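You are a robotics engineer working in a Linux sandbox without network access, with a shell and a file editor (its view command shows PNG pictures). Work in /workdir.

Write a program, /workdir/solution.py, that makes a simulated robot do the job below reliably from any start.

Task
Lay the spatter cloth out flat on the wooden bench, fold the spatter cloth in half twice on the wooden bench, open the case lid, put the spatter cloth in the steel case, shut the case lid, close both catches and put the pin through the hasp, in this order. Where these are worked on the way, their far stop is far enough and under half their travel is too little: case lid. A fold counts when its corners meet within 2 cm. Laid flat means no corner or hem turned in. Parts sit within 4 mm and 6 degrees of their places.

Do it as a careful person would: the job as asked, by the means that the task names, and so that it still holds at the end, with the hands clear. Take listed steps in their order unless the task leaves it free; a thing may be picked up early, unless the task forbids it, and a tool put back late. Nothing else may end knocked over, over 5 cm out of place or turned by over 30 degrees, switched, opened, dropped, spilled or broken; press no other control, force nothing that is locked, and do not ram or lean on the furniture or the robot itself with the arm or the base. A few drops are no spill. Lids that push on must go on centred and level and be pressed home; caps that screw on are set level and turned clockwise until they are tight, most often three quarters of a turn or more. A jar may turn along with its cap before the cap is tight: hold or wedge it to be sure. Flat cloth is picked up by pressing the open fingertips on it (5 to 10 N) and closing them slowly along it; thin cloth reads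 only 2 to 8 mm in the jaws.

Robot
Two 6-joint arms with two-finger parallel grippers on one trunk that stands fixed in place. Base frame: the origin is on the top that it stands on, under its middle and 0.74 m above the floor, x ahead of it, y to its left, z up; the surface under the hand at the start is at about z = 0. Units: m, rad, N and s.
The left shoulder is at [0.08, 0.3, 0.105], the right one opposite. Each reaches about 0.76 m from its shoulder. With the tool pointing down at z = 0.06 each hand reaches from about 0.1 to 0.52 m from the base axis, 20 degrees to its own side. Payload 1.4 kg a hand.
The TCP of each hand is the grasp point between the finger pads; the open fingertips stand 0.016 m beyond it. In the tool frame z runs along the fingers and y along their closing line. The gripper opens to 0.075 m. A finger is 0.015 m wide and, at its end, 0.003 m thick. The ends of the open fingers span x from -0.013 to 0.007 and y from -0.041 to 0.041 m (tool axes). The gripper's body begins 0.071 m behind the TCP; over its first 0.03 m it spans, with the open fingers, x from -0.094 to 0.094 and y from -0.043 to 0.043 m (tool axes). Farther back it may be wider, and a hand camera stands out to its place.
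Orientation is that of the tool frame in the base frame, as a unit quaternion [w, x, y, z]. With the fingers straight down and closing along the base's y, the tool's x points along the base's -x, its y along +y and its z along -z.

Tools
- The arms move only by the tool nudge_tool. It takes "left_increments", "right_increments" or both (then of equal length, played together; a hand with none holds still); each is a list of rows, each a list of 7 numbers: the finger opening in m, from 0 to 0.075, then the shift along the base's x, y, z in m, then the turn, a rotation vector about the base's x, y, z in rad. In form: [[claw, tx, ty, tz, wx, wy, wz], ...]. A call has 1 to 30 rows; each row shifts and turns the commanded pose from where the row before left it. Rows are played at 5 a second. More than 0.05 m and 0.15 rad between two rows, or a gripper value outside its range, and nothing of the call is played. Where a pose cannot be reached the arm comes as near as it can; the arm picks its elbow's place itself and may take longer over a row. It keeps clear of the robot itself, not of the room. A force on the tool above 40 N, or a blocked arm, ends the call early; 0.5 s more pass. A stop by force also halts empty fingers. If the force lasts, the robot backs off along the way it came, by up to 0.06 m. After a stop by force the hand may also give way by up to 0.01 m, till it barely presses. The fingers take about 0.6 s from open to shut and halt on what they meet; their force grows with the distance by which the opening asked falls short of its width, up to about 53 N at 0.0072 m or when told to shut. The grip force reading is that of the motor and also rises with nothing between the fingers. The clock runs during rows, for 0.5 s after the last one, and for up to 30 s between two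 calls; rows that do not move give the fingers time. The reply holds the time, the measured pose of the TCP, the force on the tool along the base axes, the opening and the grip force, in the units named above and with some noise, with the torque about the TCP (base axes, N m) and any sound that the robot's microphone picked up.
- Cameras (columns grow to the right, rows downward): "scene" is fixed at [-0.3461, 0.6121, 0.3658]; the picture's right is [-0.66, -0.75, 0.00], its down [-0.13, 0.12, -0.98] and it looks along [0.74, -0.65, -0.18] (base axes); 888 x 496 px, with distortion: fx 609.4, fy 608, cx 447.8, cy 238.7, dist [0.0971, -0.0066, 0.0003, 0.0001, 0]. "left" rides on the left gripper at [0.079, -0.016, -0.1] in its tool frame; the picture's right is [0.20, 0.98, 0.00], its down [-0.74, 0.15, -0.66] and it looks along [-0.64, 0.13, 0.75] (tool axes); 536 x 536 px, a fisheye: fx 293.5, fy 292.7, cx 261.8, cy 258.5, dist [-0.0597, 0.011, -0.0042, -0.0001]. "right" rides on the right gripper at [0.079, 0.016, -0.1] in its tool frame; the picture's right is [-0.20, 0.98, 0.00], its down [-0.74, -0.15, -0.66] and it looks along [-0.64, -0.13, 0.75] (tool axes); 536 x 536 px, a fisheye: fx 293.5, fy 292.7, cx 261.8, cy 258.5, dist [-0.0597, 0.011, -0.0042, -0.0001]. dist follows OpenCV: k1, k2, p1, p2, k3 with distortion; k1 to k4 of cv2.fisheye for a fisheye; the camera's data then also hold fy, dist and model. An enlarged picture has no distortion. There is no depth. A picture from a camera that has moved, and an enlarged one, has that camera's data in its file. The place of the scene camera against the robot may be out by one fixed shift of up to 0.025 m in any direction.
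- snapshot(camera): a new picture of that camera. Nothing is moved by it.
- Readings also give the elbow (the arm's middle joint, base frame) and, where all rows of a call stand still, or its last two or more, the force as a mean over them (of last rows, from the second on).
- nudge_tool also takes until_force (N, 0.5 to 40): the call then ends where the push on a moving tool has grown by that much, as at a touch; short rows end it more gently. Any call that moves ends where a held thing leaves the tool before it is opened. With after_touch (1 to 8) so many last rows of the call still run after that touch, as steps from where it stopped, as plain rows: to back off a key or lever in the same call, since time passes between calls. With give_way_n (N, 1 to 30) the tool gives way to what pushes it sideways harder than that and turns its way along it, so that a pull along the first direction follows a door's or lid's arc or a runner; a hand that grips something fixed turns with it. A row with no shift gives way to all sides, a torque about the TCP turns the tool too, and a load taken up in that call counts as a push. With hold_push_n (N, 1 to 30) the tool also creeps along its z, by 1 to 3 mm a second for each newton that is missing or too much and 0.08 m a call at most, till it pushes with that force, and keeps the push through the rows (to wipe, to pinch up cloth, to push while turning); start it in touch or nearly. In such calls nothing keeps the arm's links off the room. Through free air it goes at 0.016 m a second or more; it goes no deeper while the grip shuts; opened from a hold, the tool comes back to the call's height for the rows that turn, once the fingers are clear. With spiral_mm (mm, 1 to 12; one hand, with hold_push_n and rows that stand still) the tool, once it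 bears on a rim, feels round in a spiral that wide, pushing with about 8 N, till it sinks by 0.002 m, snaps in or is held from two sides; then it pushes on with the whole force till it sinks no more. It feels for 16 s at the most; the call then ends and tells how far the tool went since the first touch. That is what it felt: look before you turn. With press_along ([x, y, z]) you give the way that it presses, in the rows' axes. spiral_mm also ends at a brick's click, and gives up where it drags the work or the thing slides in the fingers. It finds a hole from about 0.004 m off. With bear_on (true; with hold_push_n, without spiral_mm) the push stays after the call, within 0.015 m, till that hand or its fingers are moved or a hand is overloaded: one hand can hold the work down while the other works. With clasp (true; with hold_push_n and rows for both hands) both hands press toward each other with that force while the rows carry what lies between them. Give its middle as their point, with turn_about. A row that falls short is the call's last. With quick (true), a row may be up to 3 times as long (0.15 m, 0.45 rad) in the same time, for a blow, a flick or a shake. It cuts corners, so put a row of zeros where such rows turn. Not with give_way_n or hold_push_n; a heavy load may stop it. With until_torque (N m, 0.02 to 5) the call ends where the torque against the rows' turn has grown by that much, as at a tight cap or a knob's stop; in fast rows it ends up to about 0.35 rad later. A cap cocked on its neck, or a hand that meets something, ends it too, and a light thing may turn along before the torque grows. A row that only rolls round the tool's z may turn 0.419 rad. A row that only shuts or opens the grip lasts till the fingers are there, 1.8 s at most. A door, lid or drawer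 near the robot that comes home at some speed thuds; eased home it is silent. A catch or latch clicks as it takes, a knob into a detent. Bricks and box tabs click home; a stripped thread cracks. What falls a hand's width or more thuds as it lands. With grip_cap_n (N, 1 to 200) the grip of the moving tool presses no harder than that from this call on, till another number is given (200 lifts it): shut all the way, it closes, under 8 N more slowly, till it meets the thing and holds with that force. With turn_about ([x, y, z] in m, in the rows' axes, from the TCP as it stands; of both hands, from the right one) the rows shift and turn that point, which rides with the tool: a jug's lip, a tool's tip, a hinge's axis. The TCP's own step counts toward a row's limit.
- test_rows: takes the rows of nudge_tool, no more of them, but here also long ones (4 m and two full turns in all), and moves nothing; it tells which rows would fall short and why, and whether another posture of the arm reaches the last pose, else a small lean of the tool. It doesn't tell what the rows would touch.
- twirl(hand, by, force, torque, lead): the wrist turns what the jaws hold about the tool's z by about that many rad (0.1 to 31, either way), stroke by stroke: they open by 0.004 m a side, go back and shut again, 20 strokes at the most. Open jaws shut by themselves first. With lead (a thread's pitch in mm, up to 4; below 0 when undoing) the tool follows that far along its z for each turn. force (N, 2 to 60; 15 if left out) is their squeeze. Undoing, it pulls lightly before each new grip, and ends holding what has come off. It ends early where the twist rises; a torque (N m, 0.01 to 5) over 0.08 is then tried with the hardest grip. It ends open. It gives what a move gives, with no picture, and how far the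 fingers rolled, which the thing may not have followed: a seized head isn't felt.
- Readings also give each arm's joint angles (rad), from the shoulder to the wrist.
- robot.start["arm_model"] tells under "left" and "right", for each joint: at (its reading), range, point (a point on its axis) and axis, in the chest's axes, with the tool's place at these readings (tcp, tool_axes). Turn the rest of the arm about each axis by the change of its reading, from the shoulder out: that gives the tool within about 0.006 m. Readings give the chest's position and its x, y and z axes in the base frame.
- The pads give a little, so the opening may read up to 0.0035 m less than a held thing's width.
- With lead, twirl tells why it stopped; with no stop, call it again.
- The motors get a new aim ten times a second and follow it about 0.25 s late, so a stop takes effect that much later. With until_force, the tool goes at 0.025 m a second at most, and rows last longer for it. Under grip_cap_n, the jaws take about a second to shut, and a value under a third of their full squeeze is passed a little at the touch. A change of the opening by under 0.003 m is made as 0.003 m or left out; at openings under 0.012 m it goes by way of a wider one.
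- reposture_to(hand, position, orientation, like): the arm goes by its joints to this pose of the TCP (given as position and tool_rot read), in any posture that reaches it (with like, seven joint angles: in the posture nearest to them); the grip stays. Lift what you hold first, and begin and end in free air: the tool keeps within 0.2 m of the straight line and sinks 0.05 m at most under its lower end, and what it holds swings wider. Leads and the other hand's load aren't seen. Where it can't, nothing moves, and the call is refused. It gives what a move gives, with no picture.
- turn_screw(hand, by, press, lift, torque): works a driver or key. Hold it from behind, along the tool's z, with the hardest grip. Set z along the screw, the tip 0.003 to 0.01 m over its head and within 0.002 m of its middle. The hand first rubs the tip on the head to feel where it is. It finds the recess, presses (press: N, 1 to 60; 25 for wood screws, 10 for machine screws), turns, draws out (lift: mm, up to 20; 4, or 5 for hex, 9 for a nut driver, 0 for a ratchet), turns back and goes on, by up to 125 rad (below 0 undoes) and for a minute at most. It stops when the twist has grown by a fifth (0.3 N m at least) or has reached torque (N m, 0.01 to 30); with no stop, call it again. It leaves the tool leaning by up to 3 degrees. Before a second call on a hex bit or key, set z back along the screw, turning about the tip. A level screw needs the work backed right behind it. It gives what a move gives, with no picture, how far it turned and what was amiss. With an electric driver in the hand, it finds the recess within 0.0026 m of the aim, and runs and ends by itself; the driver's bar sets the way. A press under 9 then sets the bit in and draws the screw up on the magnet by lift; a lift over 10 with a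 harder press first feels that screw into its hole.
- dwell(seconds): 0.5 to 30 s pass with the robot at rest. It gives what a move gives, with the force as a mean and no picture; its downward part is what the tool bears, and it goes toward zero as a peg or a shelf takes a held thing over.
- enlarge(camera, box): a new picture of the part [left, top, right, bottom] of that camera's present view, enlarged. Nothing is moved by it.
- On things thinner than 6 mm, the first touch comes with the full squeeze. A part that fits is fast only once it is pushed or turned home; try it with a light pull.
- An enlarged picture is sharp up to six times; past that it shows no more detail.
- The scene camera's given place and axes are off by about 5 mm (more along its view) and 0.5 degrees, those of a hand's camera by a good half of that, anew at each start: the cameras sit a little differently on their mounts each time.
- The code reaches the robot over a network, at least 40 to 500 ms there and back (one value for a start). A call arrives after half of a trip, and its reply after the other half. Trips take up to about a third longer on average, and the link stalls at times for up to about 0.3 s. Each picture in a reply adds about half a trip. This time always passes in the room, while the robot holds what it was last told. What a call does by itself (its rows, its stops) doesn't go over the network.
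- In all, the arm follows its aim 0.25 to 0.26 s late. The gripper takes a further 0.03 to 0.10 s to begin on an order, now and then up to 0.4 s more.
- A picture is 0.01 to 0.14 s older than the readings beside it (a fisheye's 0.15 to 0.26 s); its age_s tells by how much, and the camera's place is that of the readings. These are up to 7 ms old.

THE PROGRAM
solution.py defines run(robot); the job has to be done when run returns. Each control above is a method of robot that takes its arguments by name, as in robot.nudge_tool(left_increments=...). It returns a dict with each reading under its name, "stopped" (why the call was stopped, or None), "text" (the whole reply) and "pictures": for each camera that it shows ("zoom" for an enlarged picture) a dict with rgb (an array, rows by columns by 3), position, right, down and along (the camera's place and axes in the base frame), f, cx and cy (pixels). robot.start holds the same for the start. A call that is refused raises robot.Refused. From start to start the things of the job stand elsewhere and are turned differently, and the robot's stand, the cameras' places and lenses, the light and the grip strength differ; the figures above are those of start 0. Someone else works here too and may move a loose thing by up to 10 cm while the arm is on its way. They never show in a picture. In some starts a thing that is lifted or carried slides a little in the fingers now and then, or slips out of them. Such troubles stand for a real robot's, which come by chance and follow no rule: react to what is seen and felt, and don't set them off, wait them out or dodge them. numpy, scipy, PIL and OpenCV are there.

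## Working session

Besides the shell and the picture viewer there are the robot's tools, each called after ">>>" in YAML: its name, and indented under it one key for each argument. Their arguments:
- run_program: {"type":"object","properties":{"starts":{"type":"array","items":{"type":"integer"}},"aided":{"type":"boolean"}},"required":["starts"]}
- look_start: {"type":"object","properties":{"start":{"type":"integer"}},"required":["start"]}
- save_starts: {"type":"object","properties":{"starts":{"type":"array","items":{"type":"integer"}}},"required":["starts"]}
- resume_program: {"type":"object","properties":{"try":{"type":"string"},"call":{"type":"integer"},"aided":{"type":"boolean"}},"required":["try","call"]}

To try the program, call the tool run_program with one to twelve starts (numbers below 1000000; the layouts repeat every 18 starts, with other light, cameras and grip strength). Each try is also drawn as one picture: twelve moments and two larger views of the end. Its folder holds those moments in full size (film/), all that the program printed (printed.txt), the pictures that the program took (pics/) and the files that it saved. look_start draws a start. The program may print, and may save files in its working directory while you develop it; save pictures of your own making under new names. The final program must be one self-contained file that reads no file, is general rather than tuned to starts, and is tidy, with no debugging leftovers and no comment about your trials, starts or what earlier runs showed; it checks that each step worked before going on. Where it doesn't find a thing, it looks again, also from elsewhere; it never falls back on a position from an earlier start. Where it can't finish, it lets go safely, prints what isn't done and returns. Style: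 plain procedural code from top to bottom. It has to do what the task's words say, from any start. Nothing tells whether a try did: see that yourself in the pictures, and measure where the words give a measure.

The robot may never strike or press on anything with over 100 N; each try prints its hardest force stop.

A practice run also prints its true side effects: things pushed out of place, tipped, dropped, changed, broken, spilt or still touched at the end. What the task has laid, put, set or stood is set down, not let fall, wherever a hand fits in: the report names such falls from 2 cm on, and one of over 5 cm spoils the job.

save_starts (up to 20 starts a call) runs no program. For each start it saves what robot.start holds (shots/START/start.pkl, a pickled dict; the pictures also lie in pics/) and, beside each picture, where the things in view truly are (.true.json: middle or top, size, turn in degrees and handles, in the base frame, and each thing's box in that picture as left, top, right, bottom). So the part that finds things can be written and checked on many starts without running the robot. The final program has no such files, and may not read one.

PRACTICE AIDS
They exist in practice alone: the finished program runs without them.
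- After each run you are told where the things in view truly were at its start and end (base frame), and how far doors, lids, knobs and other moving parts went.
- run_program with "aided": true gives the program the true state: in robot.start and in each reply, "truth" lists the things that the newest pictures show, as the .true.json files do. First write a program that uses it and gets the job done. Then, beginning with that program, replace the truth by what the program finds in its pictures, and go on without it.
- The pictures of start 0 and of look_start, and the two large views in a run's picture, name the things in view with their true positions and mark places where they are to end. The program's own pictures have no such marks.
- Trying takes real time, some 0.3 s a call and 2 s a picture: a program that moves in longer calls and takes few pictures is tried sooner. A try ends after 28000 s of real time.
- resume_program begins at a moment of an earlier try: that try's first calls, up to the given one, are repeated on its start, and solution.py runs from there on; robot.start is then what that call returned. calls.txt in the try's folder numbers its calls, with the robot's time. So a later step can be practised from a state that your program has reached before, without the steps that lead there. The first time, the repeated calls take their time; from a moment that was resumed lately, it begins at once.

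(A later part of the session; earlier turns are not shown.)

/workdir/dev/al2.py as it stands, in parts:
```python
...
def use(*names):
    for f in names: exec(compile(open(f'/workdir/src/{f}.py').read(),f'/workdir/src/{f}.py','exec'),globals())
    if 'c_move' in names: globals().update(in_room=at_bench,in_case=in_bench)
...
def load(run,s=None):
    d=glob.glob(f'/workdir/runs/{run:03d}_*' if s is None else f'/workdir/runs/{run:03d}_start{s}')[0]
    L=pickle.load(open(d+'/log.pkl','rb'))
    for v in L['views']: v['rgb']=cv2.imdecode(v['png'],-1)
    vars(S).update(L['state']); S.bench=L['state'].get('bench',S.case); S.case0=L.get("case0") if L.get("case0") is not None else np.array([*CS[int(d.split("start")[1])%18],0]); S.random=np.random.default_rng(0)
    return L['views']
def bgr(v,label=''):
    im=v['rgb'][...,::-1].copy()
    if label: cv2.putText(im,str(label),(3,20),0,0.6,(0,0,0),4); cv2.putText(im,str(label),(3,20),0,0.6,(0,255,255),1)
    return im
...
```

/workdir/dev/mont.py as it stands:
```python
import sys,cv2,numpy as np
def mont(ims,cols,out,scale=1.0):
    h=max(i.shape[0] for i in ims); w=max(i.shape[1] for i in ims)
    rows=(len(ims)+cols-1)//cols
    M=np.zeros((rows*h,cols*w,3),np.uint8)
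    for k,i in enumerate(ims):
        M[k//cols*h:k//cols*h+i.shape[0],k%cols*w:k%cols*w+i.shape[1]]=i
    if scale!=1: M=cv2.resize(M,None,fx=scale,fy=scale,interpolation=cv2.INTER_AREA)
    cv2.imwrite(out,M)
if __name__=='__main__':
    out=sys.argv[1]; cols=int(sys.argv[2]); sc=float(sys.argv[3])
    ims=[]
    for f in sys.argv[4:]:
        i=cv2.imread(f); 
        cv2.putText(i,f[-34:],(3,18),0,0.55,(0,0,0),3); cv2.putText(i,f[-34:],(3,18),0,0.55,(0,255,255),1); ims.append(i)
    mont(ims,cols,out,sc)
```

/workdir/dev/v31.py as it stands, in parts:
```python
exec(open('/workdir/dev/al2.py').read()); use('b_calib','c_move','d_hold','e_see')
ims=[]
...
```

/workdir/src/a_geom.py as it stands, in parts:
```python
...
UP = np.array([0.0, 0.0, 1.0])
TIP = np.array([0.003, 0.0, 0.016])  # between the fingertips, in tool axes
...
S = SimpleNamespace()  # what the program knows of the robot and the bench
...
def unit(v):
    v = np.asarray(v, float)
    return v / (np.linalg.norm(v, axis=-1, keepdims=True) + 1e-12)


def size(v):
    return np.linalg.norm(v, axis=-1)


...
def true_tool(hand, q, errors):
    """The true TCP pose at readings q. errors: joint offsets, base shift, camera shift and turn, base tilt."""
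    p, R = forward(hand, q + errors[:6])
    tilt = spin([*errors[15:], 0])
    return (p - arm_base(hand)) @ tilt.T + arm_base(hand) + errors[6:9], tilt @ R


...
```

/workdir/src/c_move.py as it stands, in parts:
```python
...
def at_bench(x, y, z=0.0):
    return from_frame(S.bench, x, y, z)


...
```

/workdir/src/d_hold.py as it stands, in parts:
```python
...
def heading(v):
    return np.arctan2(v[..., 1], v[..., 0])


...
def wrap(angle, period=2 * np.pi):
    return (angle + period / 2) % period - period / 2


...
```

View /workdir/dev/a.png

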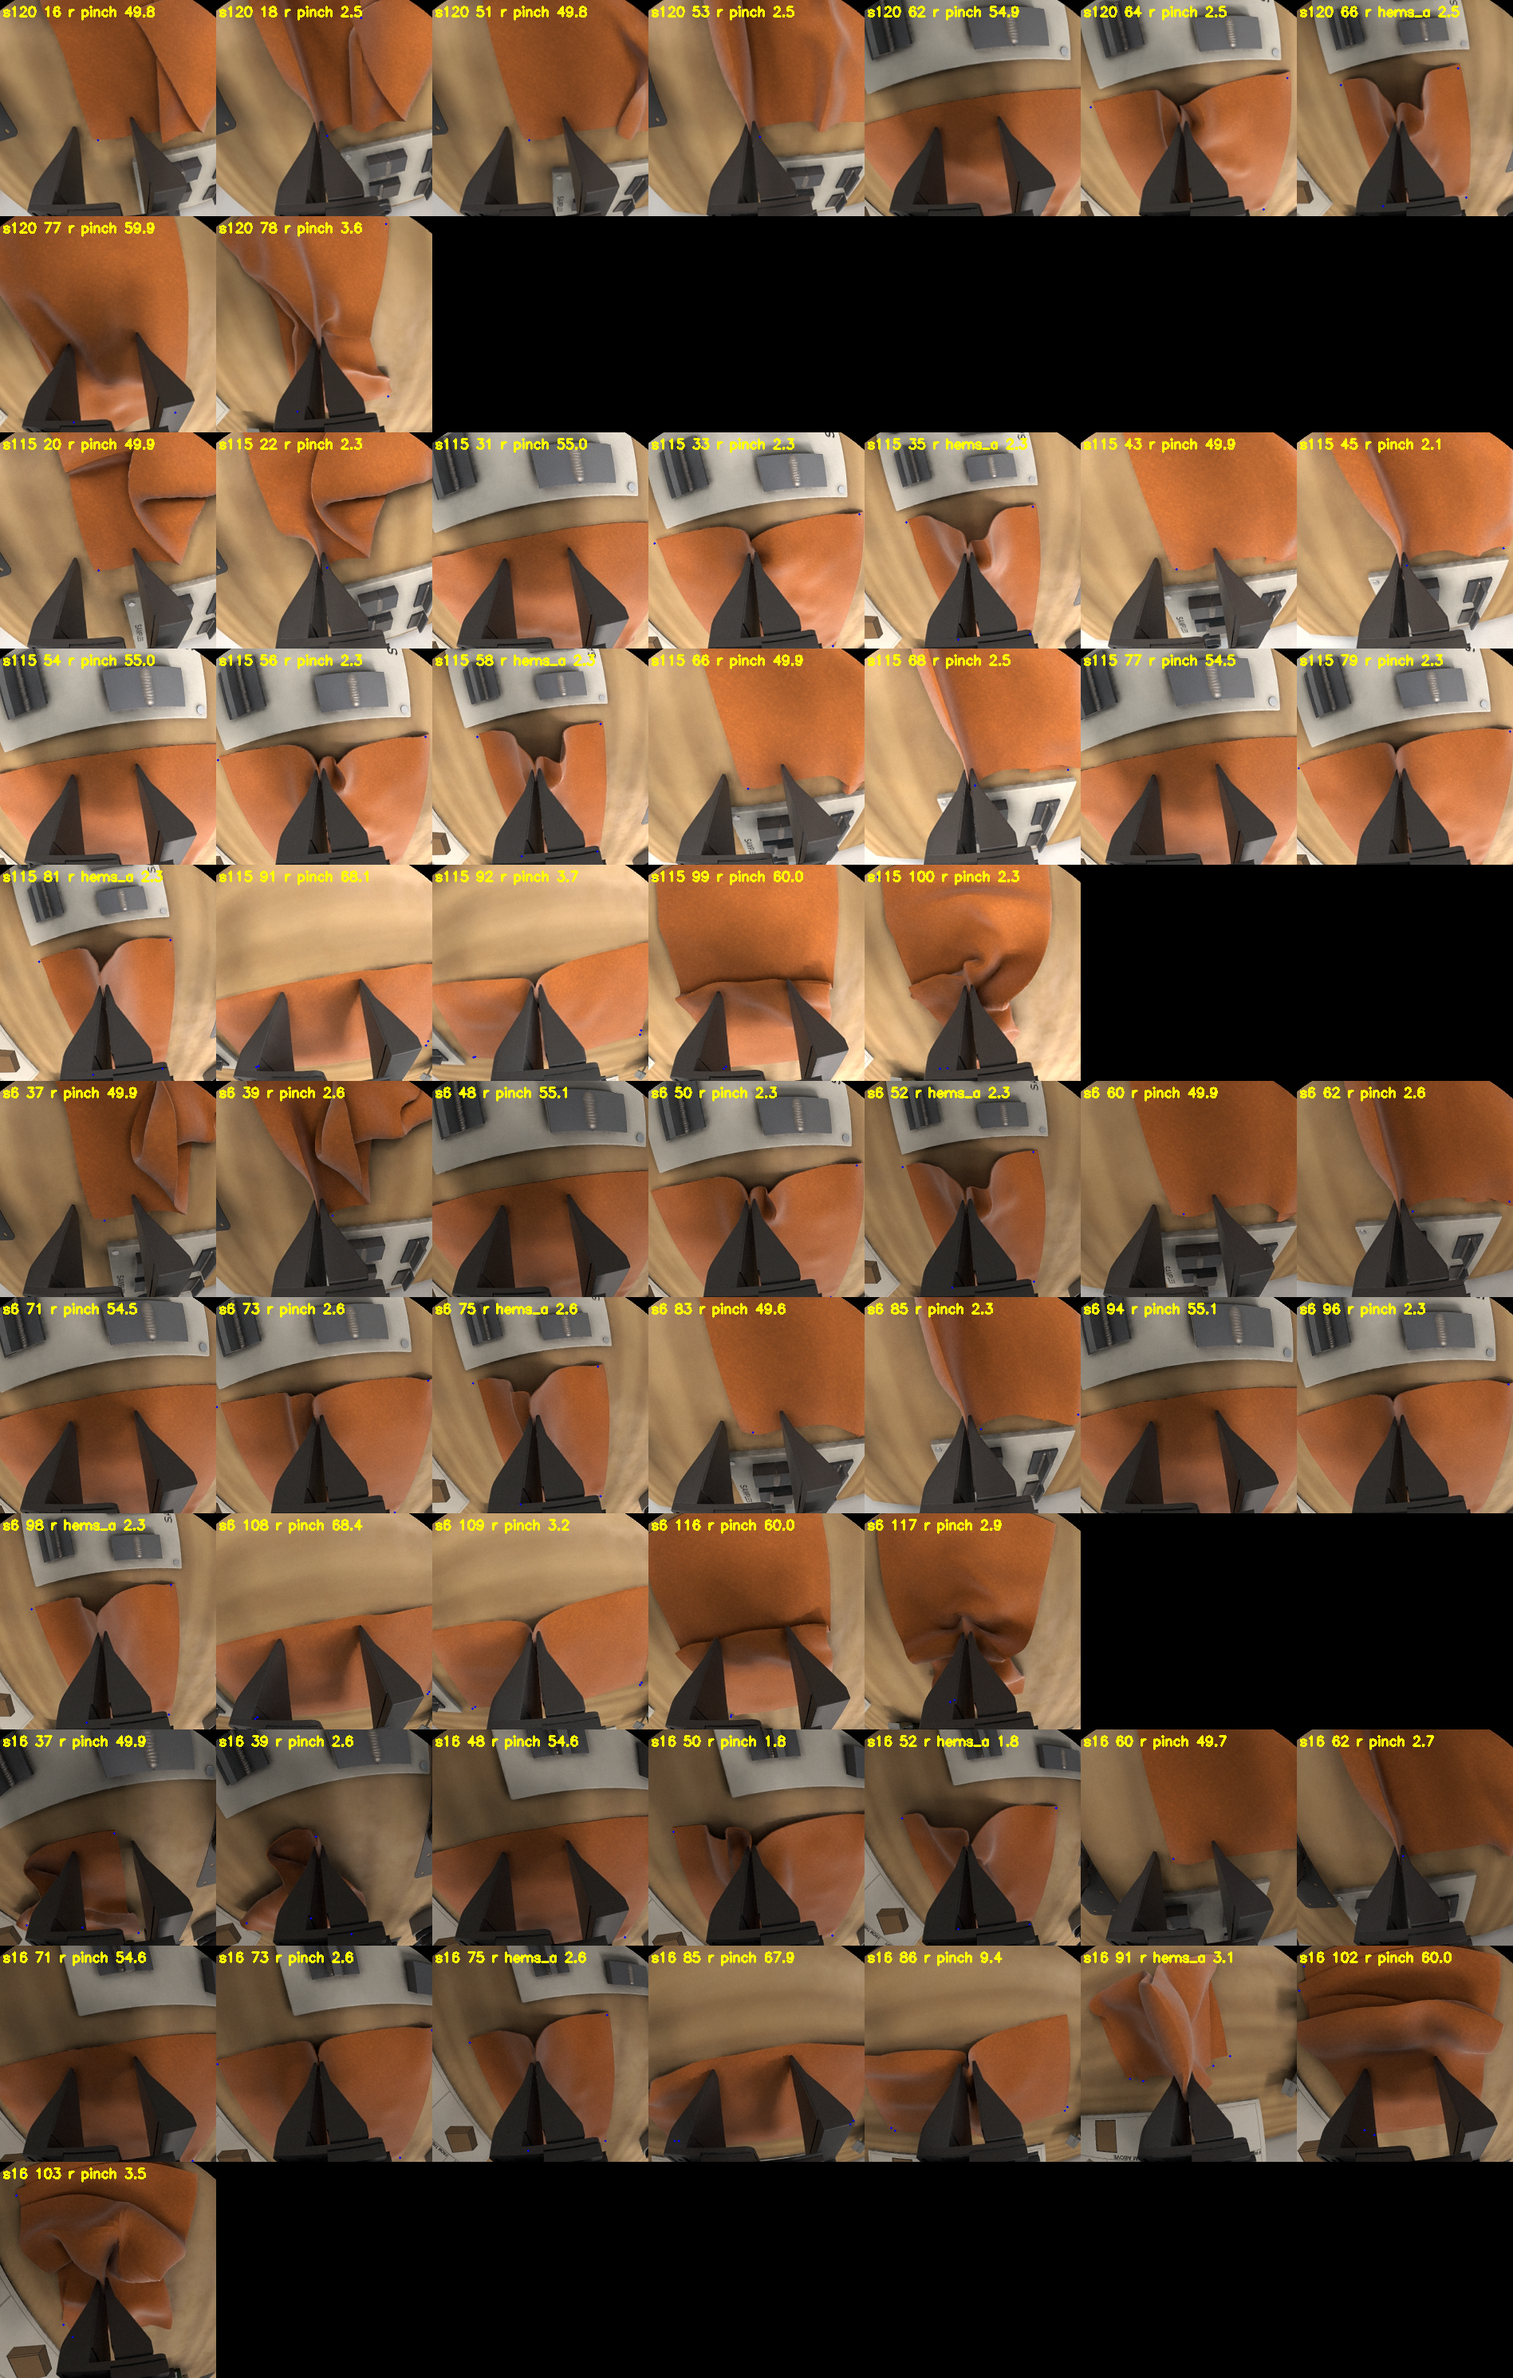

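```bash
cd /workdir; cat > /tmp/z1.py <<'E'
exec(open('/workdir/dev/al2.py').read()); use('b_calib','c_move','d_hold','e_see')
ims=[]
for s,idx in ((115,(56,58,79)),(6,(50,73,75)),(16,(50,52,73))):
    V=load(42,s)
    for i in idx:
        im=bgr(V[i])[110:290,160:340]; im=cv2.resize(im,(600,600),interpolation=cv2.INTER_CUBIC); im=np.clip(im*(150/np.percentile(im[...,2],70)),0,255).astype(np.uint8); cv2.putText(im,f'{s} {i}',(5,20),0,.7,(0,255,255),2); ims.append(im)
mont(ims,3,'/workdir/dev/a.png',0.8)
E
python3 /tmp/z1.py; grep -n "GATHER\|0.018\|inset" src/old/x16.py | head -20; cat shots/0/pics/000_right.true.json 2>/dev/null | python3 -c "
import json,sys
d=json.load(sys.stdin)
for t in (d if isinstance(d,list) else d.get('things',d.values())):
    if 'cloth' in str(t)[:200]: print(t)
"
```

```text
{'name': 'spatter cloth', 'centre': [0.361, -0.178, 0.016], 'corners': [[0.254, -0.112, 0.001], [0.239, -0.186, 0.006], [0.461, -0.24, 0.001], [0.44, -0.113, 0.001]], 'top_z': 0.048, 'own_corners': [[0.397, -0.097, 0.001], [0.461, -0.24, 0.001], [0.394, -0.152, 0.048], [0.254, -0.112, 0.001]], 'lies_open': 0.3, 'box': [271, -51, 524, 216]}grep: src/old/x16.py: No such file or directory
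```

View /workdir/dev/a.png

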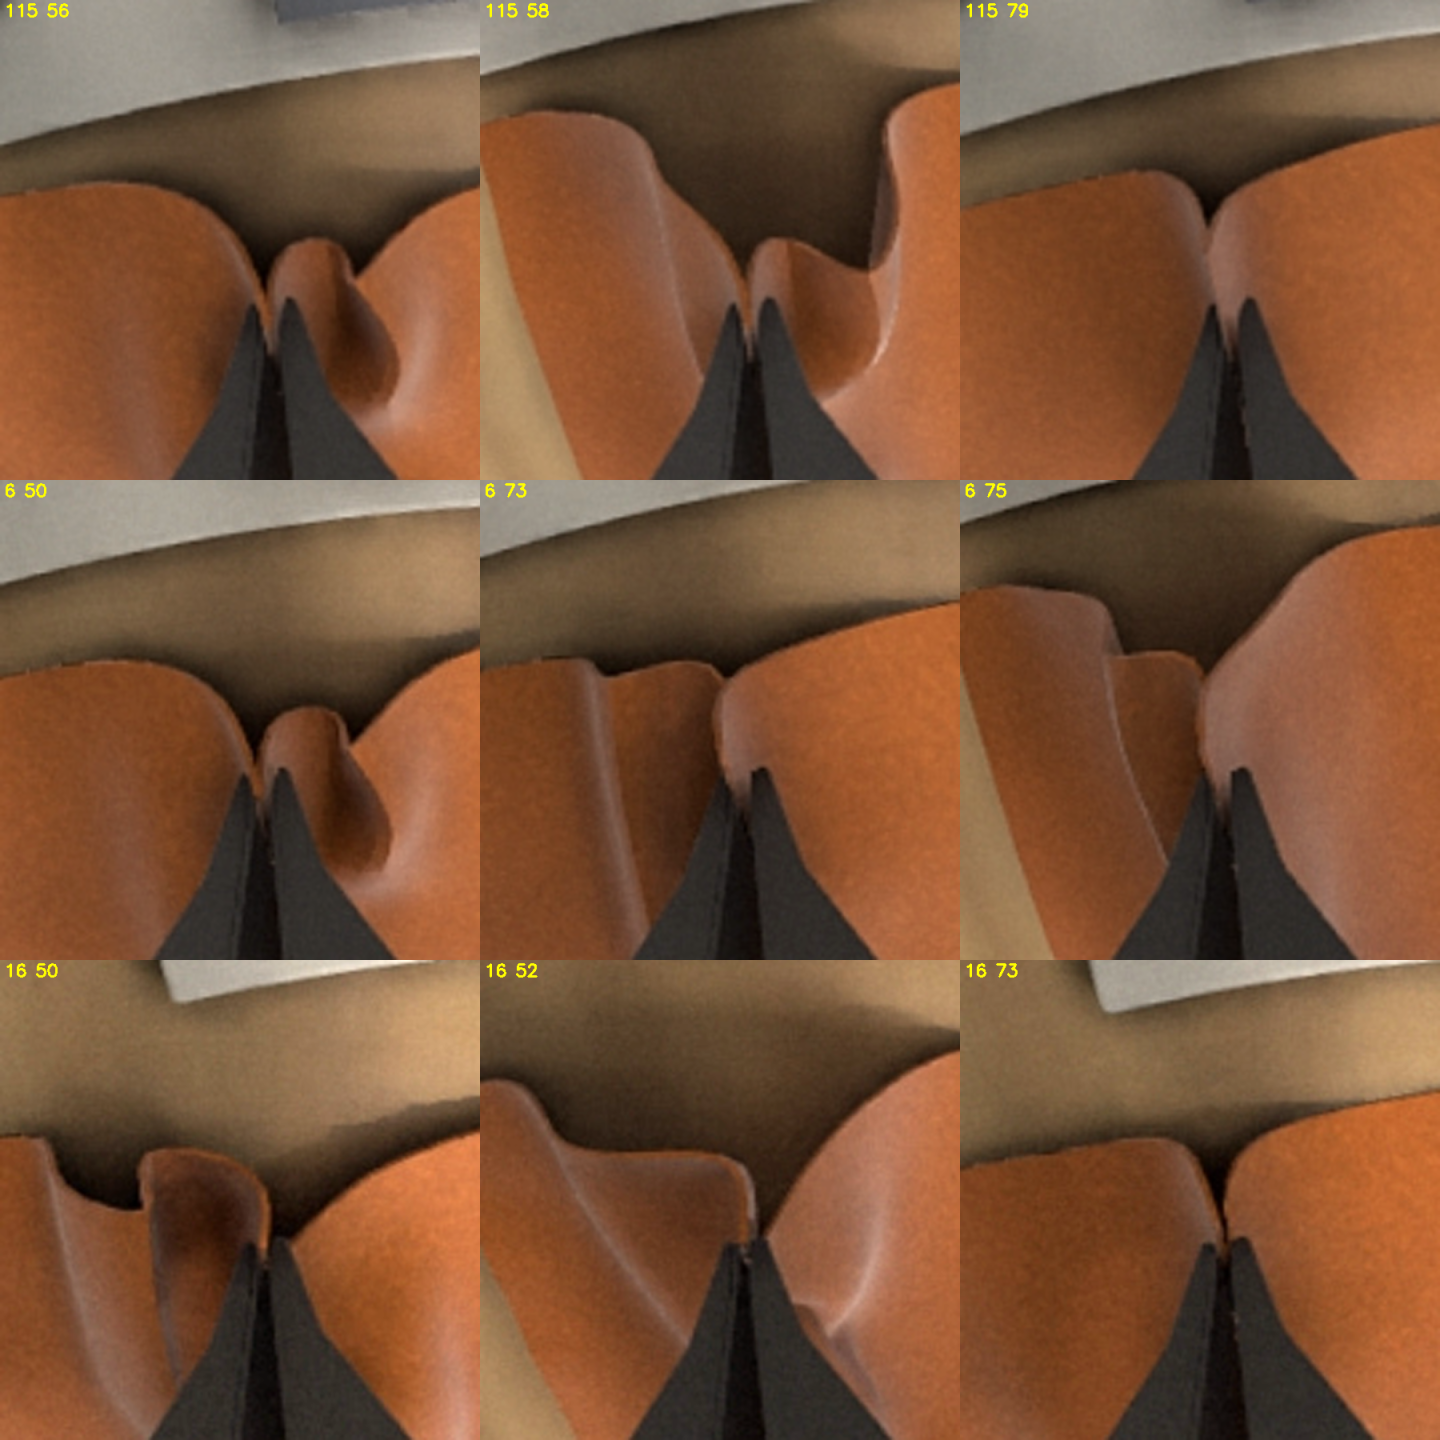

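```bash
cd /workdir; cat > /tmp/j1.py <<'E'
import re,glob,sys,numpy as np
np.set_printoptions(suppress=True,precision=1,linewidth=200)
for run in sys.argv[1:]:
  for d in sorted(glob.glob(f'/workdir/runs/{run}_*')):
    L=open(d+'/log.txt').read().split('\n'); on=False
    for l in L:
        if ' ridge1' in l: on=True; seq={'l':[],'r':[]}; continue
        if not on: continue
        m=re.search(r'\]\s+(\S+) ([lr]) (\d+) tip (\[.*?\]) F (\[.*?\])',l)
        if m and 'travel' not in m[1]: seq[m[2]].append((m[1].split('/')[-2:],np.array(eval(m[4]))*1000,np.array(eval(m[5]))))
        m=re.search(r'hems (left|right) (\[.*?\]) true (\[.*?\]) (\S+)',l)
        if m and float(m[4])<.01:
            h=m[1][0]; s=seq[h]; k=[i for i,x in enumerate(s) if x[0][-1]=='bear_down'][-1]
            if h=='r' or len(sys.argv)>9:
                p0=s[k][1]; print(d[-12:],h,m[2],'F0',s[k][2][2],'|',' '.join(f"{x[0][-1][:2]}({x[1][0]-p0[0]:.0f},{x[1][1]-p0[1]:.0f},{x[1][2]-p0[2]:.0f})" for x in s[k-1:]))
            if h=='r': on=False
E
python3 /tmp/j1.py 042; ls src/old; grep -n "def raise_middle" -A22 runs/031_start115/solution.py 2>/dev/null | head -40; ls runs/031_start115
```

```text
042_start109 r [98.5,81.9231] F0 10.3 | sh(-0,-0,0) be(0,0,0) pi(1,-3,-1) sh(-9,-1,10) se(4,-3,16) ca(-3,1,63) se(-3,0,68)
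042_start111 r [90.5,96.3] F0 10.1 | sh(-0,1,-0) be(0,0,0) pi(-3,-5,1) pi(1,-6,0) sh(-4,-4,10) se(4,-6,19) ca(-1,-1,65) se(2,-2,72)
042_start115 r [92.9,80.7273] F0 7.5 | sh(0,0,0) be(0,0,0) pi(3,-6,-0) sh(-6,-1,12) se(5,-6,20) ca(-2,1,66) se(-0,0,71)
042_start115 r [89.1667,75.8333] F0 7.4 | sh(0,0,0) be(0,0,0) pi(-1,-4,1) pi(1,-5,1) sh(-4,-4,14) ca(-0,1,69)
042_start115 r [94.5,89.5] F0 6.7 | sh(-0,-0,0) be(0,0,0) pi(-1,-5,1) pi(3,-6,0) sh(-4,-4,14) se(7,-7,20) ca(-1,-1,67) se(2,-2,73)
042_start116 r [93.0,82.0] F0 11.1 | sh(-0,0,-0) be(0,0,0) pi(2,-3,-0) sh(-6,-0,12) se(4,-1,16) ca(-1,-1,66)
042_start120 r [85.2778,74.4] F0 11.0 | sh(-0,0,0) be(0,0,0) pi(6,-7,-0) sh(-7,1,7) se(8,-5,20) ca(2,1,68) se(-0,0,72)
/042_start16 r [123.5,87.875] F0 8.7 | sh(1,0,0) be(0,0,0) pi(2,-3,-1) sh(-6,-3,15) se(1,-2,14) ca(2,-1,63) se(0,-1,66)
/042_start16 r [96.3333,94.3182] F0 7.9 | sh(-0,-0,-0) be(0,0,0) pi(-1,-2,-1) sh(-4,-2,14) ca(2,1,66)
s/042_start6 r [91.2857,82.0] F0 8.3 | sh(0,0,0) be(0,0,0) pi(0,-3,1) pi(2,-4,0) sh(-2,-3,14) ca(2,-0,70)
s/042_start6 r [91.7143,74.5] F0 7.1 | sh(0,0,0) be(0,0,0) pi(0,-2,-0) sh(-5,0,15) ca(3,1,70)
s/042_start6 r [95.0769,97.5] F0 7.3 | sh(0,0,0) be(0,0,0) pi(-2,-4,1) pi(-0,-4,0) sh(-4,-2,16) ca(2,-2,70)
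d_hold.py
e_see.py
e_see_x10.py
f_flat.py
f_flat_33.py
f_flat_x10.py
g_fold_33.py
h_case_28.py
s026
s028
s032
x1.py
x2.py
x3.py
x4.py
x5.py
x6.py
x7.py
calls.txt
film
film.png
log.pkl
log.txt
pics
printed.txt
solution.py
```

```bash
cd /workdir; grep -n "def fold_first\|def ridge\|def raise" runs/03[13]_start115/solution.py runs/033_start10/solution.py; awk '/^def fold_first/{c=1} c&&n++<26' runs/031_start115/solution.py | cut -c1-200; echo; awk '/^def (raise_middle|fold_first)/{c=1} c&&n++<30' runs/033_start10/solution.py | cut -c1-200; grep -n "^GATHER" runs/03[13]_start1[01]*/solution.py | head -3
```

```text
runs/031_start115/solution.py:1432:def fold_first(views, mask):
runs/031_start115/solution.py:2020:def ridge1(opening=.05, inset=.016, lean=.2):
runs/031_start115/solution.py:2035:def ridge2(kind, views, mask):
runs/033_start115/solution.py:1402:def raise_middle(mask):
runs/033_start115/solution.py:1424:def fold_first(mask):
runs/033_start115/solution.py:1451:def raise_strip_middle(mask):
runs/033_start115/solution.py:2077:def fold_first(mask):
runs/033_start10/solution.py:1402:def raise_middle(mask):
runs/033_start10/solution.py:1424:def fold_first(mask):
runs/033_start10/solution.py:1451:def raise_strip_middle(mask):
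runs/033_start10/solution.py:2077:def fold_first(mask):
def fold_first(views, mask):
    """Fold the flat cloth's left half over to the right."""
    way = np.cross(away(), UP)
    end, insets = end_of(views, mask, way), {"right": 0.02, "left": CLOTH - 0.025}
    if not take_end(end, insets):
        return False
    turn_held(SIDE, heading(way) - heading(into_cloth(end)))
    x = min(out_from_robot(0.16) + CLOTH / 2, LEAFLET_X - 0.005 - CLOTH / 2)
    return fold_over(way, end_about(at_bench(x, -0.345, 0.001), -way, CLOTH), insets)


def fold_second(views, mask):
    """Fold the strip's near half over away from the robot."""
    end = end_of(views, mask, away())
    breadth = size(end["right"] - end["left"])
    insets = {"left": 0.028, "right": breadth - 0.02}
    if not take_end(end, insets):
        return False
    turn_held(SIDE, S.bench[2] - heading(into_cloth(end)))
    y = in_bench(middle_of(mask))[1]
    return fold_over(away(), end_about(at_bench(min(out_from_robot(0.38), 0.04), y, 0.001), -away(), breadth), insets)


def is_folded(mask, length):
    """True if an outline is that of the cloth folded evenly to half its breadth and to this length."""
    sides = bundle(mask)[1]

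def raise_middle(mask):
    """Pinch up a ridge across the flat cloth, a hand at each end of it. Returns the way across it, or None."""
    corners = outer_corners(mask)
    ends = {"left": corners[[0, 3]].mean(0), "right": corners[[1, 2]].mean(0)}
    way = into_cloth(ends)
    inward = {hand: SIDE[hand] * np.cross(way, UP) for hand in SIDE}
    points = {hand: ends[hand] + 0.016 * inward[hand] + 0.002 * way for hand in SIDE}
    x, y, _ = in_bench(points["right"])
    if x < TRAY_X + 0.04:
        points["right"] += max(TRAY_Y + 0.02 - y, 0) * inward["right"]
    axes, cost = stances(points, dict.fromkeys(SIDE, heading(way)), GATHER, 0, P["out"])
    note("ridge1", cost, *(x for h in SIDE for x in (axes[h][:, 0], axes[h][:, 2])))  # dev
    for hand in ("right", "left"):
        points[hand] += 0.012 * inward[hand] * (axes[hand][:, 0] @ inward[hand] > 0)
        hover(hand, points[hand], axes[hand], GATHER)
    if not pinch(points):
        let_go(SIDE)
        return None
    draw({hand: points[hand] - 0.0015 * inward[hand] for hand in SIDE}, way, [(0, TENT)], 0.003, step=0.012)
    return way


def fold_first(mask):
    """Fold the flat cloth into a strip that lies across the lane, its crease toward the robot. True if it was laid."""
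    way = raise_middle(mask)
    if way is None:
        return False
    if tent_miss(SIDE, way) > 0.014:
        drop_ridge(SIDE, way)
        return False
runs/033_start10/solution.py:1370:GATHER = 0.055  # the opening from which a ridge is pinched up
runs/033_start108/solution.py:1370:GATHER = 0.055  # the opening from which a ridge is pinched up
runs/033_start112/solution.py:1370:GATHER = 0.055  # the opening from which a ridge is pinched up
```

```bash
cd /workdir; for d in runs/033_*; do echo "== $d"; grep -E "\] (STATE (fold1|strip|tent)|tent|ridge1|MISS|gate|KIND)" $d/log.txt | sed -E 's/^\[[0-9]+ t=([0-9]+)[^]]*\] (STATE )?/\1:/' | cut -c1-200 | sed -E 's/\[\[.*\]\] pairs/pairs/'; done | head -90
```

```text
== runs/033_start0
10:KIND {'out': 0.0, 'zip': 1, 'upright': 0}
215:ridge1 0.0654 [-0.0485,0.9789,-0.1987] [0.0098,-0.1984,-0.9801] [-0.0489,0.9876,-0.1494] [0.0074,-0.1493,-0.9888]
314:fold1 0.52 0.018 pairs mm [16.0,31.0,302.0,306.0,321.0,287.0]
== runs/033_start10
9:KIND {'out': 0.0, 'zip': 0, 'upright': 0}
186:ridge1 0.06897 [-0.0023,0.9689,-0.2474] [0.0006,-0.2474,-0.9689] [-0.0023,0.9888,-0.1494] [0.0003,-0.1494,-0.9888]
279:fold1 0.52 0.014 pairs mm [4.0,5.0,304.0,305.0,307.0,302.0]
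== runs/033_start108
9:KIND {'out': 1.0, 'zip': 0, 'upright': 0}
190:ridge1 0.08205 [0.0059,0.9888,-0.1494] [-0.0009,-0.1494,-0.9888] [-0.006,-0.9987,0.05] [-0.0003,-0.05,-0.9988]
335:ridge1 0.08164 [0.0042,0.9888,-0.1494] [-0.0006,-0.1494,-0.9888] [-0.0043,-0.9987,0.05] [-0.0002,-0.05,-0.9988]
493:ridge1 0.08119 [0.0187,0.9886,-0.1494] [-0.0028,-0.1494,-0.9888] [-0.0189,-0.9986,0.05] [-0.0009,-0.05,-0.9988]
== runs/033_start112
11:KIND {'out': 1.0, 'zip': 1, 'upright': 0}
339:ridge1 0.08272 [-0.0041,0.9689,-0.2474] [0.001,-0.2474,-0.9689] [0.0042,-0.9987,0.05] [0.0002,-0.05,-0.9988]
421:fold1 0.51 0.026 pairs mm [7.0,9.0,299.0,308.0,308.0,299.0]
== runs/033_start115
9:KIND {'out': 0.0, 'zip': 0, 'upright': 1}
208:ridge1 1.052 [-0.0775,0.9362,-0.3429] [0.0283,-0.3417,-0.9394] [0.0047,0.995,-0.0998] [-0.0005,-0.0998,-0.995]
328:ridge1 0.3866 [-0.0852,0.9355,-0.3429] [0.0311,-0.3415,-0.9394] [-0.0035,0.995,-0.0998] [0.0004,-0.0998,-0.995]
487:ridge1 0.9116 [-0.008,0.9393,-0.3429] [0.0029,-0.3429,-0.9394] [-0.0085,0.9987,-0.05] [0.0004,-0.05,-0.9988]
== runs/033_start116
8:KIND {'out': 1.0, 'zip': 1, 'upright': 1}
== runs/033_start118
9:KIND {'out': 1.0, 'zip': 0, 'upright': 0}
314:ridge1 0.07401 [0.0541,0.9674,-0.2474] [-0.0138,-0.247,-0.9689] [-0.0557,-0.9972,0.05] [-0.0028,-0.0499,-0.9988]
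400:fold1 0.52 0.009 pairs mm [301.0,299.0,3.0,7.0,301.0,299.0]
== runs/033_start12
11:KIND {'out': 1.0, 'zip': 0, 'upright': 1}
== runs/033_start17
10:KIND {'out': 0.0, 'zip': 1, 'upright': 1}
== runs/033_start4
10:KIND {'out': 1.0, 'zip': 0, 'upright': 1}
198:ridge1 0.08461 [-0.0182,0.9687,-0.2474] [0.0047,-0.2474,-0.9689] [0.0188,-0.9986,0.05] [0.0009,-0.05,-0.9988]
266:fold1 0.52 0.014 pairs mm [5.0,7.0,303.0,307.0,309.0,301.0]
== runs/033_start7
12:KIND {'out': 1.0, 'zip': 1, 'upright': 1}
194:ridge1 0.9683 [-0.1426,0.9285,-0.3429] [0.0521,-0.3389,-0.9394] [-0.0221,-0.9985,0.05] [-0.0011,-0.05,-0.9988]
336:ridge1 3.294 [-0.0656,0.9371,-0.3429] [0.024,-0.3421,-0.9394] [-0.0173,-0.9986,0.05] [-0.0009,-0.05,-0.9988]
485:ridge1 2.563 [-0.0611,0.9374,-0.3429] [0.0223,-0.3422,-0.9394] [-0.0221,-0.9985,0.05] [-0.0011,-0.05,-0.9988]
== runs/033_start8
9:KIND {'out': 1.0, 'zip': 1, 'upright': 0}
```

```bash
cd /workdir; cat > dev/v30.py <<'E'
exec(open('/workdir/dev/al2.py').read()); use('b_calib','c_move','d_hold','e_see')
# v30 cols WHERE hand run[:start] ... : crops about the fingertips of views taken with shut jaws
cols=int(sys.argv[1]); W=int(1700/cols); ims=[]
for a in sys.argv[4:]:
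    run=int(a.split(':')[0]); ss=[int(a.split(':')[1])] if ':' in a else [int(d.split('start')[1]) for d in sorted(glob.glob(f'/workdir/runs/{run:03d}_*'))]
    for s in ss:
        V=load(run,s)
        for i,v in enumerate(V):
            if set(sys.argv[2].split(','))<=set(v['where']+[v.get('tag')]) and (v.get('hand') or 'x')[0] in sys.argv[3] and v['grip']<float(os.environ.get('G',.012)):
                h=int(os.environ.get('H',110)); im=bgr(v)[215-h:215+h,255-h:255+h]; im=cv2.resize(im,(W,W),interpolation=cv2.INTER_CUBIC)
                im=np.clip(im*(170/np.percentile(im[...,2],70)),0,255).astype(np.uint8)
                cv2.putText(im,f"{run}:{s} {i} {v['hand'][0]} {1000*v['grip']:.1f}",(3,16),0,.5,(0,255,255),2); ims.append(im)
mont(ims,cols,'/workdir/dev/a.png',1.0)
E
python3 dev/v30.py 9 raise_middle,pinch lr 33 42; sed -n 2020,2034p runs/031_start115/solution.py | cut -c1-220
```

```text
def ridge1(opening=.05, inset=.016, lean=.2):
    c = true_box(); ends = {'left': (c[0] + c[3]) / 2, 'right': (c[1] + c[2]) / 2}; way = into_cloth(ends)
    points = {h: e - SIDE[h] * inset * np.cross(UP, way) for h, e in ends.items()}
    x, y, _ = in_bench(points['right'])
    if x < TRAY_X + .04 and y < TRAY_Y + .02: points['right'] = points['right'] + (TRAY_Y + .02 - y) * np.cross(UP, way)
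    axes, cost = stances(points, dict.fromkeys(SIDE, heading(way)), opening, 0)
    note('ridge1', cost, *(x for h in SIDE for x in (in_bench(points[h]), axes[h][:, 2].round(2))))
    for h in ('right', 'left'): hover(h, points[h], axes[h], opening)
    if not pinch(points): let_go(SIDE); return False
    span = size(points['left'] - points['right']) + .003; L = CLOTH / 2 - opening / 2 + .004
    mid = (points['left'] + points['right']) / 2; out = span / 2 * np.cross(UP, way)
    carry({h: [mid + SIDE[h] * out + z * UP for z in (.08, L + .025)] for h in SIDE}, .015)
    turn_held(SIDE, S.bench[2] - heading(way))
    drape(abreast(min(out_from_robot(.42), .09), LANE, 0, span), -away(), L, lean)
    return True
```

View /workdir/dev/a.png

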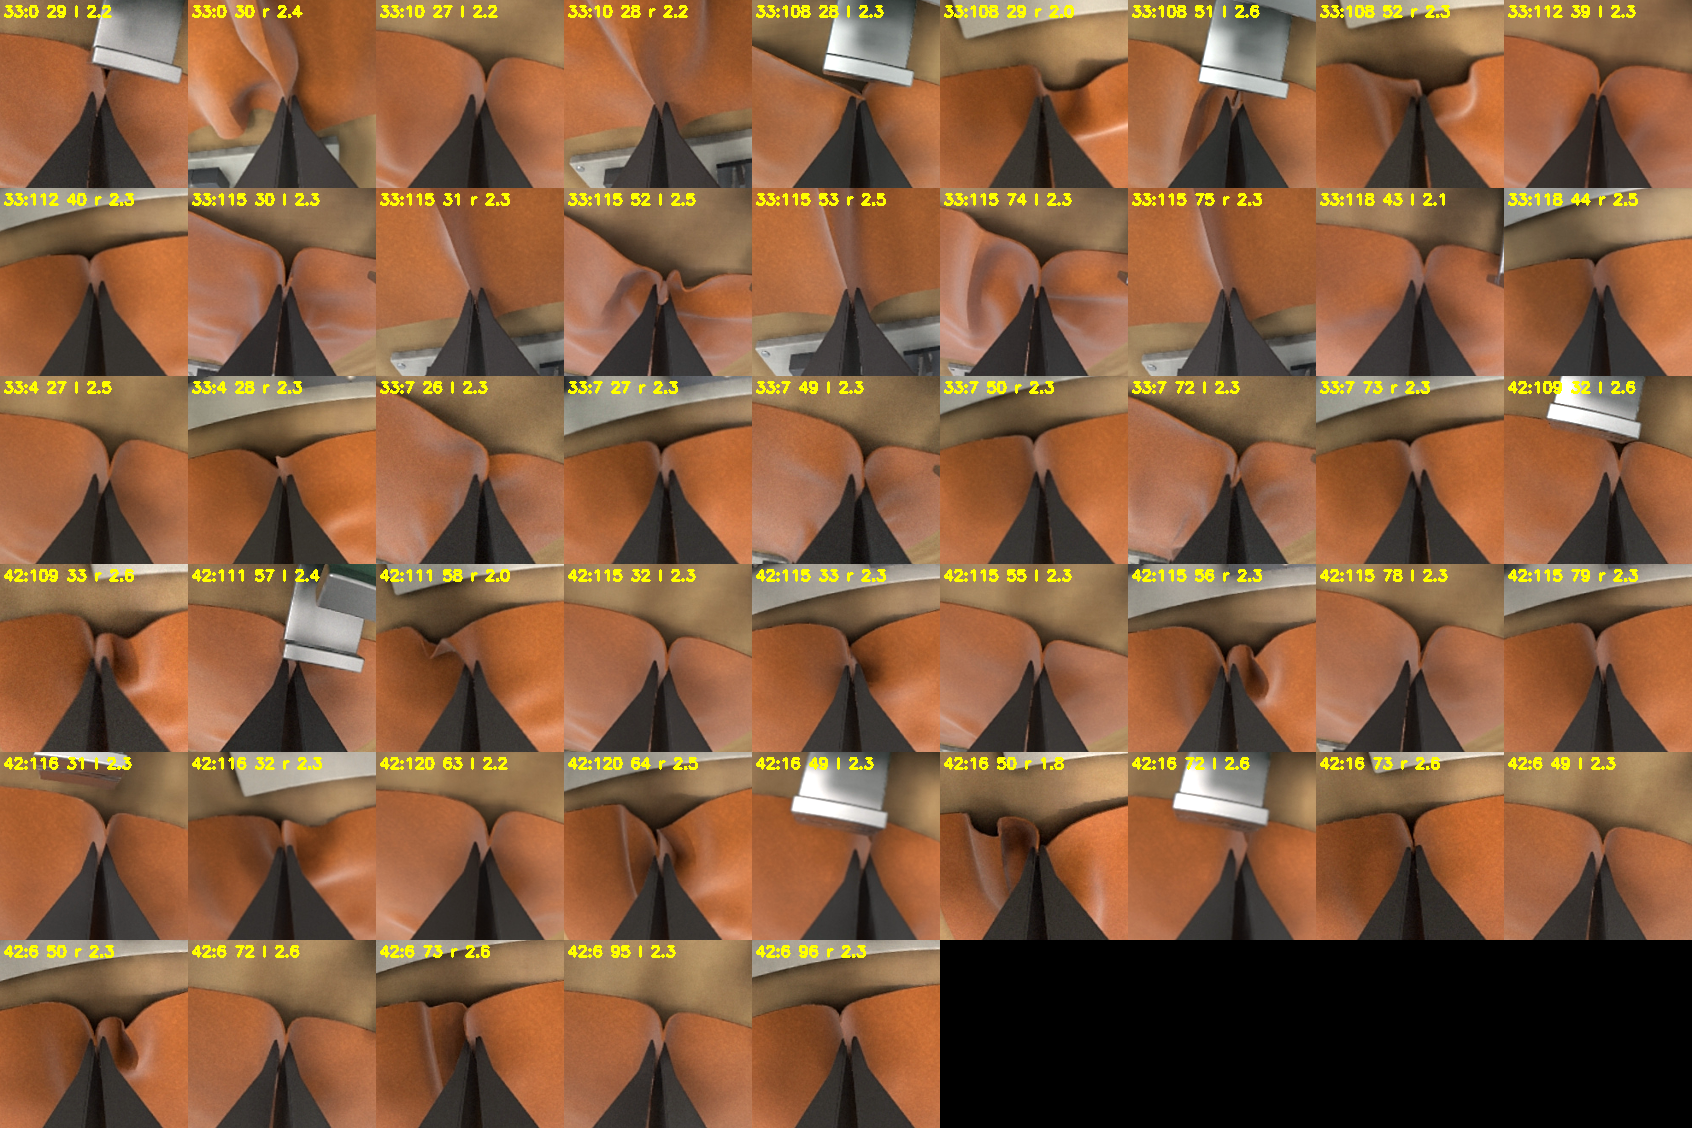

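```bash
cd /workdir; cat > /tmp/j2.py <<'E'
exec(open('/workdir/dev/al2.py').read()); use('b_calib','c_move','d_hold','e_see')
for run in map(int,sys.argv[1:]):
  for d in sorted(glob.glob(f'/workdir/runs/{run:03d}_*')):
    s=int(d.split('start')[1]); V=load(run,s)
    for i,v in enumerate(V):
        if 'pinch' in v['where'] and ({'raise_middle','ridge1'}&set(v['where'])) and v['grip']>.03 and v['hand']=='right':
            p,R=true_tool('right',v['q'],S.errors['right']); p=p+R@TIP
            C=at_bench(*(np.array(v['truth']['spatter cloth']['own_corners'])-S.case0).T); C=C[np.argsort((heading(C-C.mean(0))-S.bench[2]-np.pi/2)%(2*np.pi))]
            way=unit(C[2]-C[1]); mid=(C[1]+C[2])/2; inward=np.cross(UP,way)
            u=V[i+2]; p2,R2=true_tool('right',u['q'],S.errors['right']); p2=p2+R2@TIP
            C2=at_bench(*(np.array(u['truth']['spatter cloth']['own_corners'])-S.case0).T); C2=C2[np.argsort((heading(C2-C2.mean(0))-S.bench[2]-np.pi/2)%(2*np.pi))]
            print(run,s,i+2,'along %.1f inset %.1f z %.1f'%(1000*(p-mid)@way,1000*(p-mid)@inward,1000*p[2]),'len %.0f'%(1000*size(C[2]-C[1])),'yaw %.3f'%wrap(heading(R[:,1])-heading(way),np.pi),'tilt %.3f'%(R[2,1]*np.sign(R[:,1]@way)),'lean %.2f'%(R[:,2]@inward),'camout',int(R[:,0]@inward<0),'moved near %.0f far %.0f'%(1000*(C2[1]-C[1])@way,1000*(C2[2]-C[2])@way), 'corner z',(1000*C[1:3,2]).round())
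E
python3 /tmp/j2.py 31 33 42
```

```text
31 108 29 along 0.4 inset 17.2 z 3.1 len 299 yaw 0.023 tilt 0.013 lean -0.06 camout 0 moved near 18 far -24 corner z [3. 1.]
31 112 29 along -1.6 inset 16.1 z 5.0 len 291 yaw 0.056 tilt 0.012 lean -0.08 camout 0 moved near 11 far -25 corner z [1. 1.]
31 115 32 along -0.8 inset 16.6 z -0.9 len 300 yaw 0.022 tilt 0.016 lean -0.05 camout 0 moved near 18 far -21 corner z [4. 1.]
31 116 32 along 0.9 inset 15.3 z 1.6 len 301 yaw 0.004 tilt 0.016 lean 0.10 camout 1 moved near 29 far -20 corner z [1. 1.]
31 118 28 along 0.7 inset 15.6 z 2.7 len 299 yaw 0.010 tilt 0.005 lean -0.09 camout 0 moved near 11 far -45 corner z [3. 3.]
33 0 30 along 3.9 inset 24.0 z 1.7 len 302 yaw 0.041 tilt 0.003 lean -0.15 camout 0 moved near 48 far -31 corner z [1. 1.]
33 10 28 along 0.8 inset 25.1 z 0.5 len 297 yaw 0.007 tilt -0.002 lean -0.14 camout 0 moved near 29 far -18 corner z [4. 1.]
33 108 29 along 4.7 inset 10.9 z 3.4 len 297 yaw 0.013 tilt 0.000 lean -0.04 camout 1 moved near 19 far -32 corner z [3. 1.]
33 108 52 along 5.9 inset 10.8 z 3.5 len 300 yaw 0.044 tilt -0.003 lean -0.06 camout 1 moved near 34 far -36 corner z [1. 1.]Traceback (most recent call last):
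  File "/tmp/j2.py", line 10, in <module>
    u=V[i+2]; p2,R2=true_tool('right',u['q'],S.errors['right']); p2=p2+R2@TIP
      ~^^^^^
IndexError: list index out of range
```

```bash
cd /workdir; sed -i "s/if 'pinch' in v\['where'\] and/if i+2<len(V) and 'pinch' in v['where'] and/" /tmp/j2.py; python3 /tmp/j2.py 33 42
```

```text
33 0 30 along 3.9 inset 24.0 z 1.7 len 302 yaw 0.041 tilt 0.003 lean -0.15 camout 0 moved near 48 far -31 corner z [1. 1.]
33 10 28 along 0.8 inset 25.1 z 0.5 len 297 yaw 0.007 tilt -0.002 lean -0.14 camout 0 moved near 29 far -18 corner z [4. 1.]
33 108 29 along 4.7 inset 10.9 z 3.4 len 297 yaw 0.013 tilt 0.000 lean -0.04 camout 1 moved near 19 far -32 corner z [3. 1.]
33 108 52 along 5.9 inset 10.8 z 3.5 len 300 yaw 0.044 tilt -0.003 lean -0.06 camout 1 moved near 34 far -36 corner z [1. 1.]
33 112 40 along 4.4 inset 8.0 z 5.0 len 294 yaw 0.065 tilt 0.014 lean -0.04 camout 1 moved near 19 far -17 corner z [1. 1.]
33 115 31 along 0.7 inset 26.9 z -1.2 len 302 yaw 0.023 tilt -0.003 lean -0.11 camout 0 moved near 22 far -18 corner z [1. 1.]
33 115 53 along 0.5 inset 26.6 z -0.6 len 301 yaw 0.016 tilt 0.007 lean -0.11 camout 0 moved near 29 far -18 corner z [1. 3.]
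33 115 75 along 1.4 inset 26.8 z -1.4 len 304 yaw 0.012 tilt 0.005 lean -0.05 camout 0 moved near 20 far -21 corner z [1. 2.]
33 118 44 along 0.7 inset 12.4 z 2.7 len 300 yaw 0.044 tilt 0.007 lean -0.05 camout 1 moved near 21 far -19 corner z [12.  1.]
33 4 28 along 0.6 inset 12.6 z -0.2 len 299 yaw 0.035 tilt -0.000 lean -0.05 camout 1 moved near 28 far -17 corner z [2. 1.]
33 7 27 along -1.5 inset 11.6 z 1.7 len 294 yaw 0.026 tilt 0.018 lean -0.06 camout 1 moved near 24 far -19 corner z [1. 1.]
33 7 50 along -1.2 inset 14.2 z 1.1 len 298 yaw 0.020 tilt 0.002 lean -0.06 camout 1 moved near 20 far -20 corner z [1. 1.]
33 7 73 along 1.9 inset 15.1 z 1.0 len 304 yaw 0.010 tilt 0.000 lean -0.05 camout 1 moved near 21 far -21 corner z [1. 1.]
42 109 33 along 7.0 inset 12.7 z 2.1 len 298 yaw 0.063 tilt 0.006 lean -0.00 camout 1 moved near 37 far -33 corner z [1. 1.]
42 111 58 along 7.4 inset 15.8 z -0.1 len 298 yaw 0.024 tilt 0.012 lean -0.07 camout 1 moved near 32 far -18 corner z [1. 5.]
42 115 33 along 3.1 inset 17.6 z -0.5 len 302 yaw 0.017 tilt 0.003 lean -0.06 camout 1 moved near 38 far -32 corner z [2. 1.]
42 115 56 along 2.8 inset 16.0 z -0.8 len 300 yaw 0.036 tilt 0.005 lean -0.06 camout 1 moved near 33 far -38 corner z [1. 1.]
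42 115 79 along -1.8 inset 20.3 z -0.8 len 305 yaw 0.024 tilt 0.003 lean -0.07 camout 1 moved near 33 far -20 corner z [1. 1.]
42 116 32 along -1.3 inset 11.3 z 1.2 len 287 yaw 0.070 tilt 0.007 lean 0.00 camout 1 moved near 30 far -29 corner z [1. 5.]
42 120 64 along 2.6 inset 19.5 z -3.0 len 305 yaw 0.022 tilt 0.002 lean -0.05 camout 1 moved near 47 far -40 corner z [1. 1.]
42 16 50 along 4.8 inset 15.0 z 3.3 len 299 yaw 0.008 tilt 0.013 lean 0.01 camout 1 moved near 10 far -68 corner z [1. 1.]
42 16 73 along 2.9 inset 14.4 z 4.2 len 298 yaw 0.021 tilt 0.041 lean -0.05 camout 1 moved near 22 far -28 corner z [1. 2.]
42 6 50 along -1.2 inset 15.8 z -0.3 len 301 yaw 0.035 tilt 0.010 lean -0.06 camout 1 moved near 37 far -36 corner z [2. 1.]
42 6 73 along -2.4 inset 17.9 z -0.8 len 301 yaw 0.036 tilt 0.001 lean -0.06 camout 1 moved near 25 far -49 corner z [1. 1.]
42 6 96 along -3.6 inset 17.4 z -0.3 len 299 yaw 0.053 tilt 0.009 lean -0.06 camout 1 moved near 25 far -19 corner z [2. 1.]
```

```bash
cd /workdir; cat > /tmp/j3.py <<'E'
import pickle,glob,numpy as np
D=set()
for d in glob.glob('/workdir/runs/04[2]_*')+glob.glob('/workdir/runs/03[13]_*')+glob.glob('/workdir/runs/028_*'):
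    for v in pickle.load(open(d+'/log.pkl','rb'))['views']:
        t=v['truth'].get('spatter cloth',{})
        if 'corners' in t and len(t['corners']):
            a=np.array(t['corners']); b=np.array(t['own_corners'])
            for p in a:
                for q in b:
                    x=np.linalg.norm(p-q)*1000
                    if 2<x<100 and p[2]<.003 and q[2]<.003: D.add(round(x,2))
h=np.histogram(list(D),np.arange(0,101,1))[0]
print(' '.join(f'{i}:{n}' for i,n in enumerate(h) if n))
E
python3 /tmp/j3.py
```

```text
2:1 3:2 4:3 5:6 6:5 7:7 8:5 9:7 10:2 11:2 12:2 13:8 14:4 15:4 16:2 17:4 18:10 19:9 20:1 21:5 22:4 23:4 24:1 26:1 27:2 28:2 29:4 30:4 31:1 32:2 33:2 34:5 35:2 36:5 37:12 38:10 39:1 40:3 41:5 42:4 43:2 44:1 45:4 46:2 48:3 49:1 50:1 51:2 52:2 53:1 54:3 55:3 56:6 57:1 58:3 59:2 60:2 61:6 62:3 63:2 64:1 65:1 66:2 67:1 68:3 69:2 70:2 72:4 73:4 74:5 75:2 76:1 77:2 78:1 79:4 80:1 81:1 82:2 83:1 84:2 85:3 88:1 89:3 90:1 91:2 92:2 93:7 94:9 95:14 96:5 97:2
```

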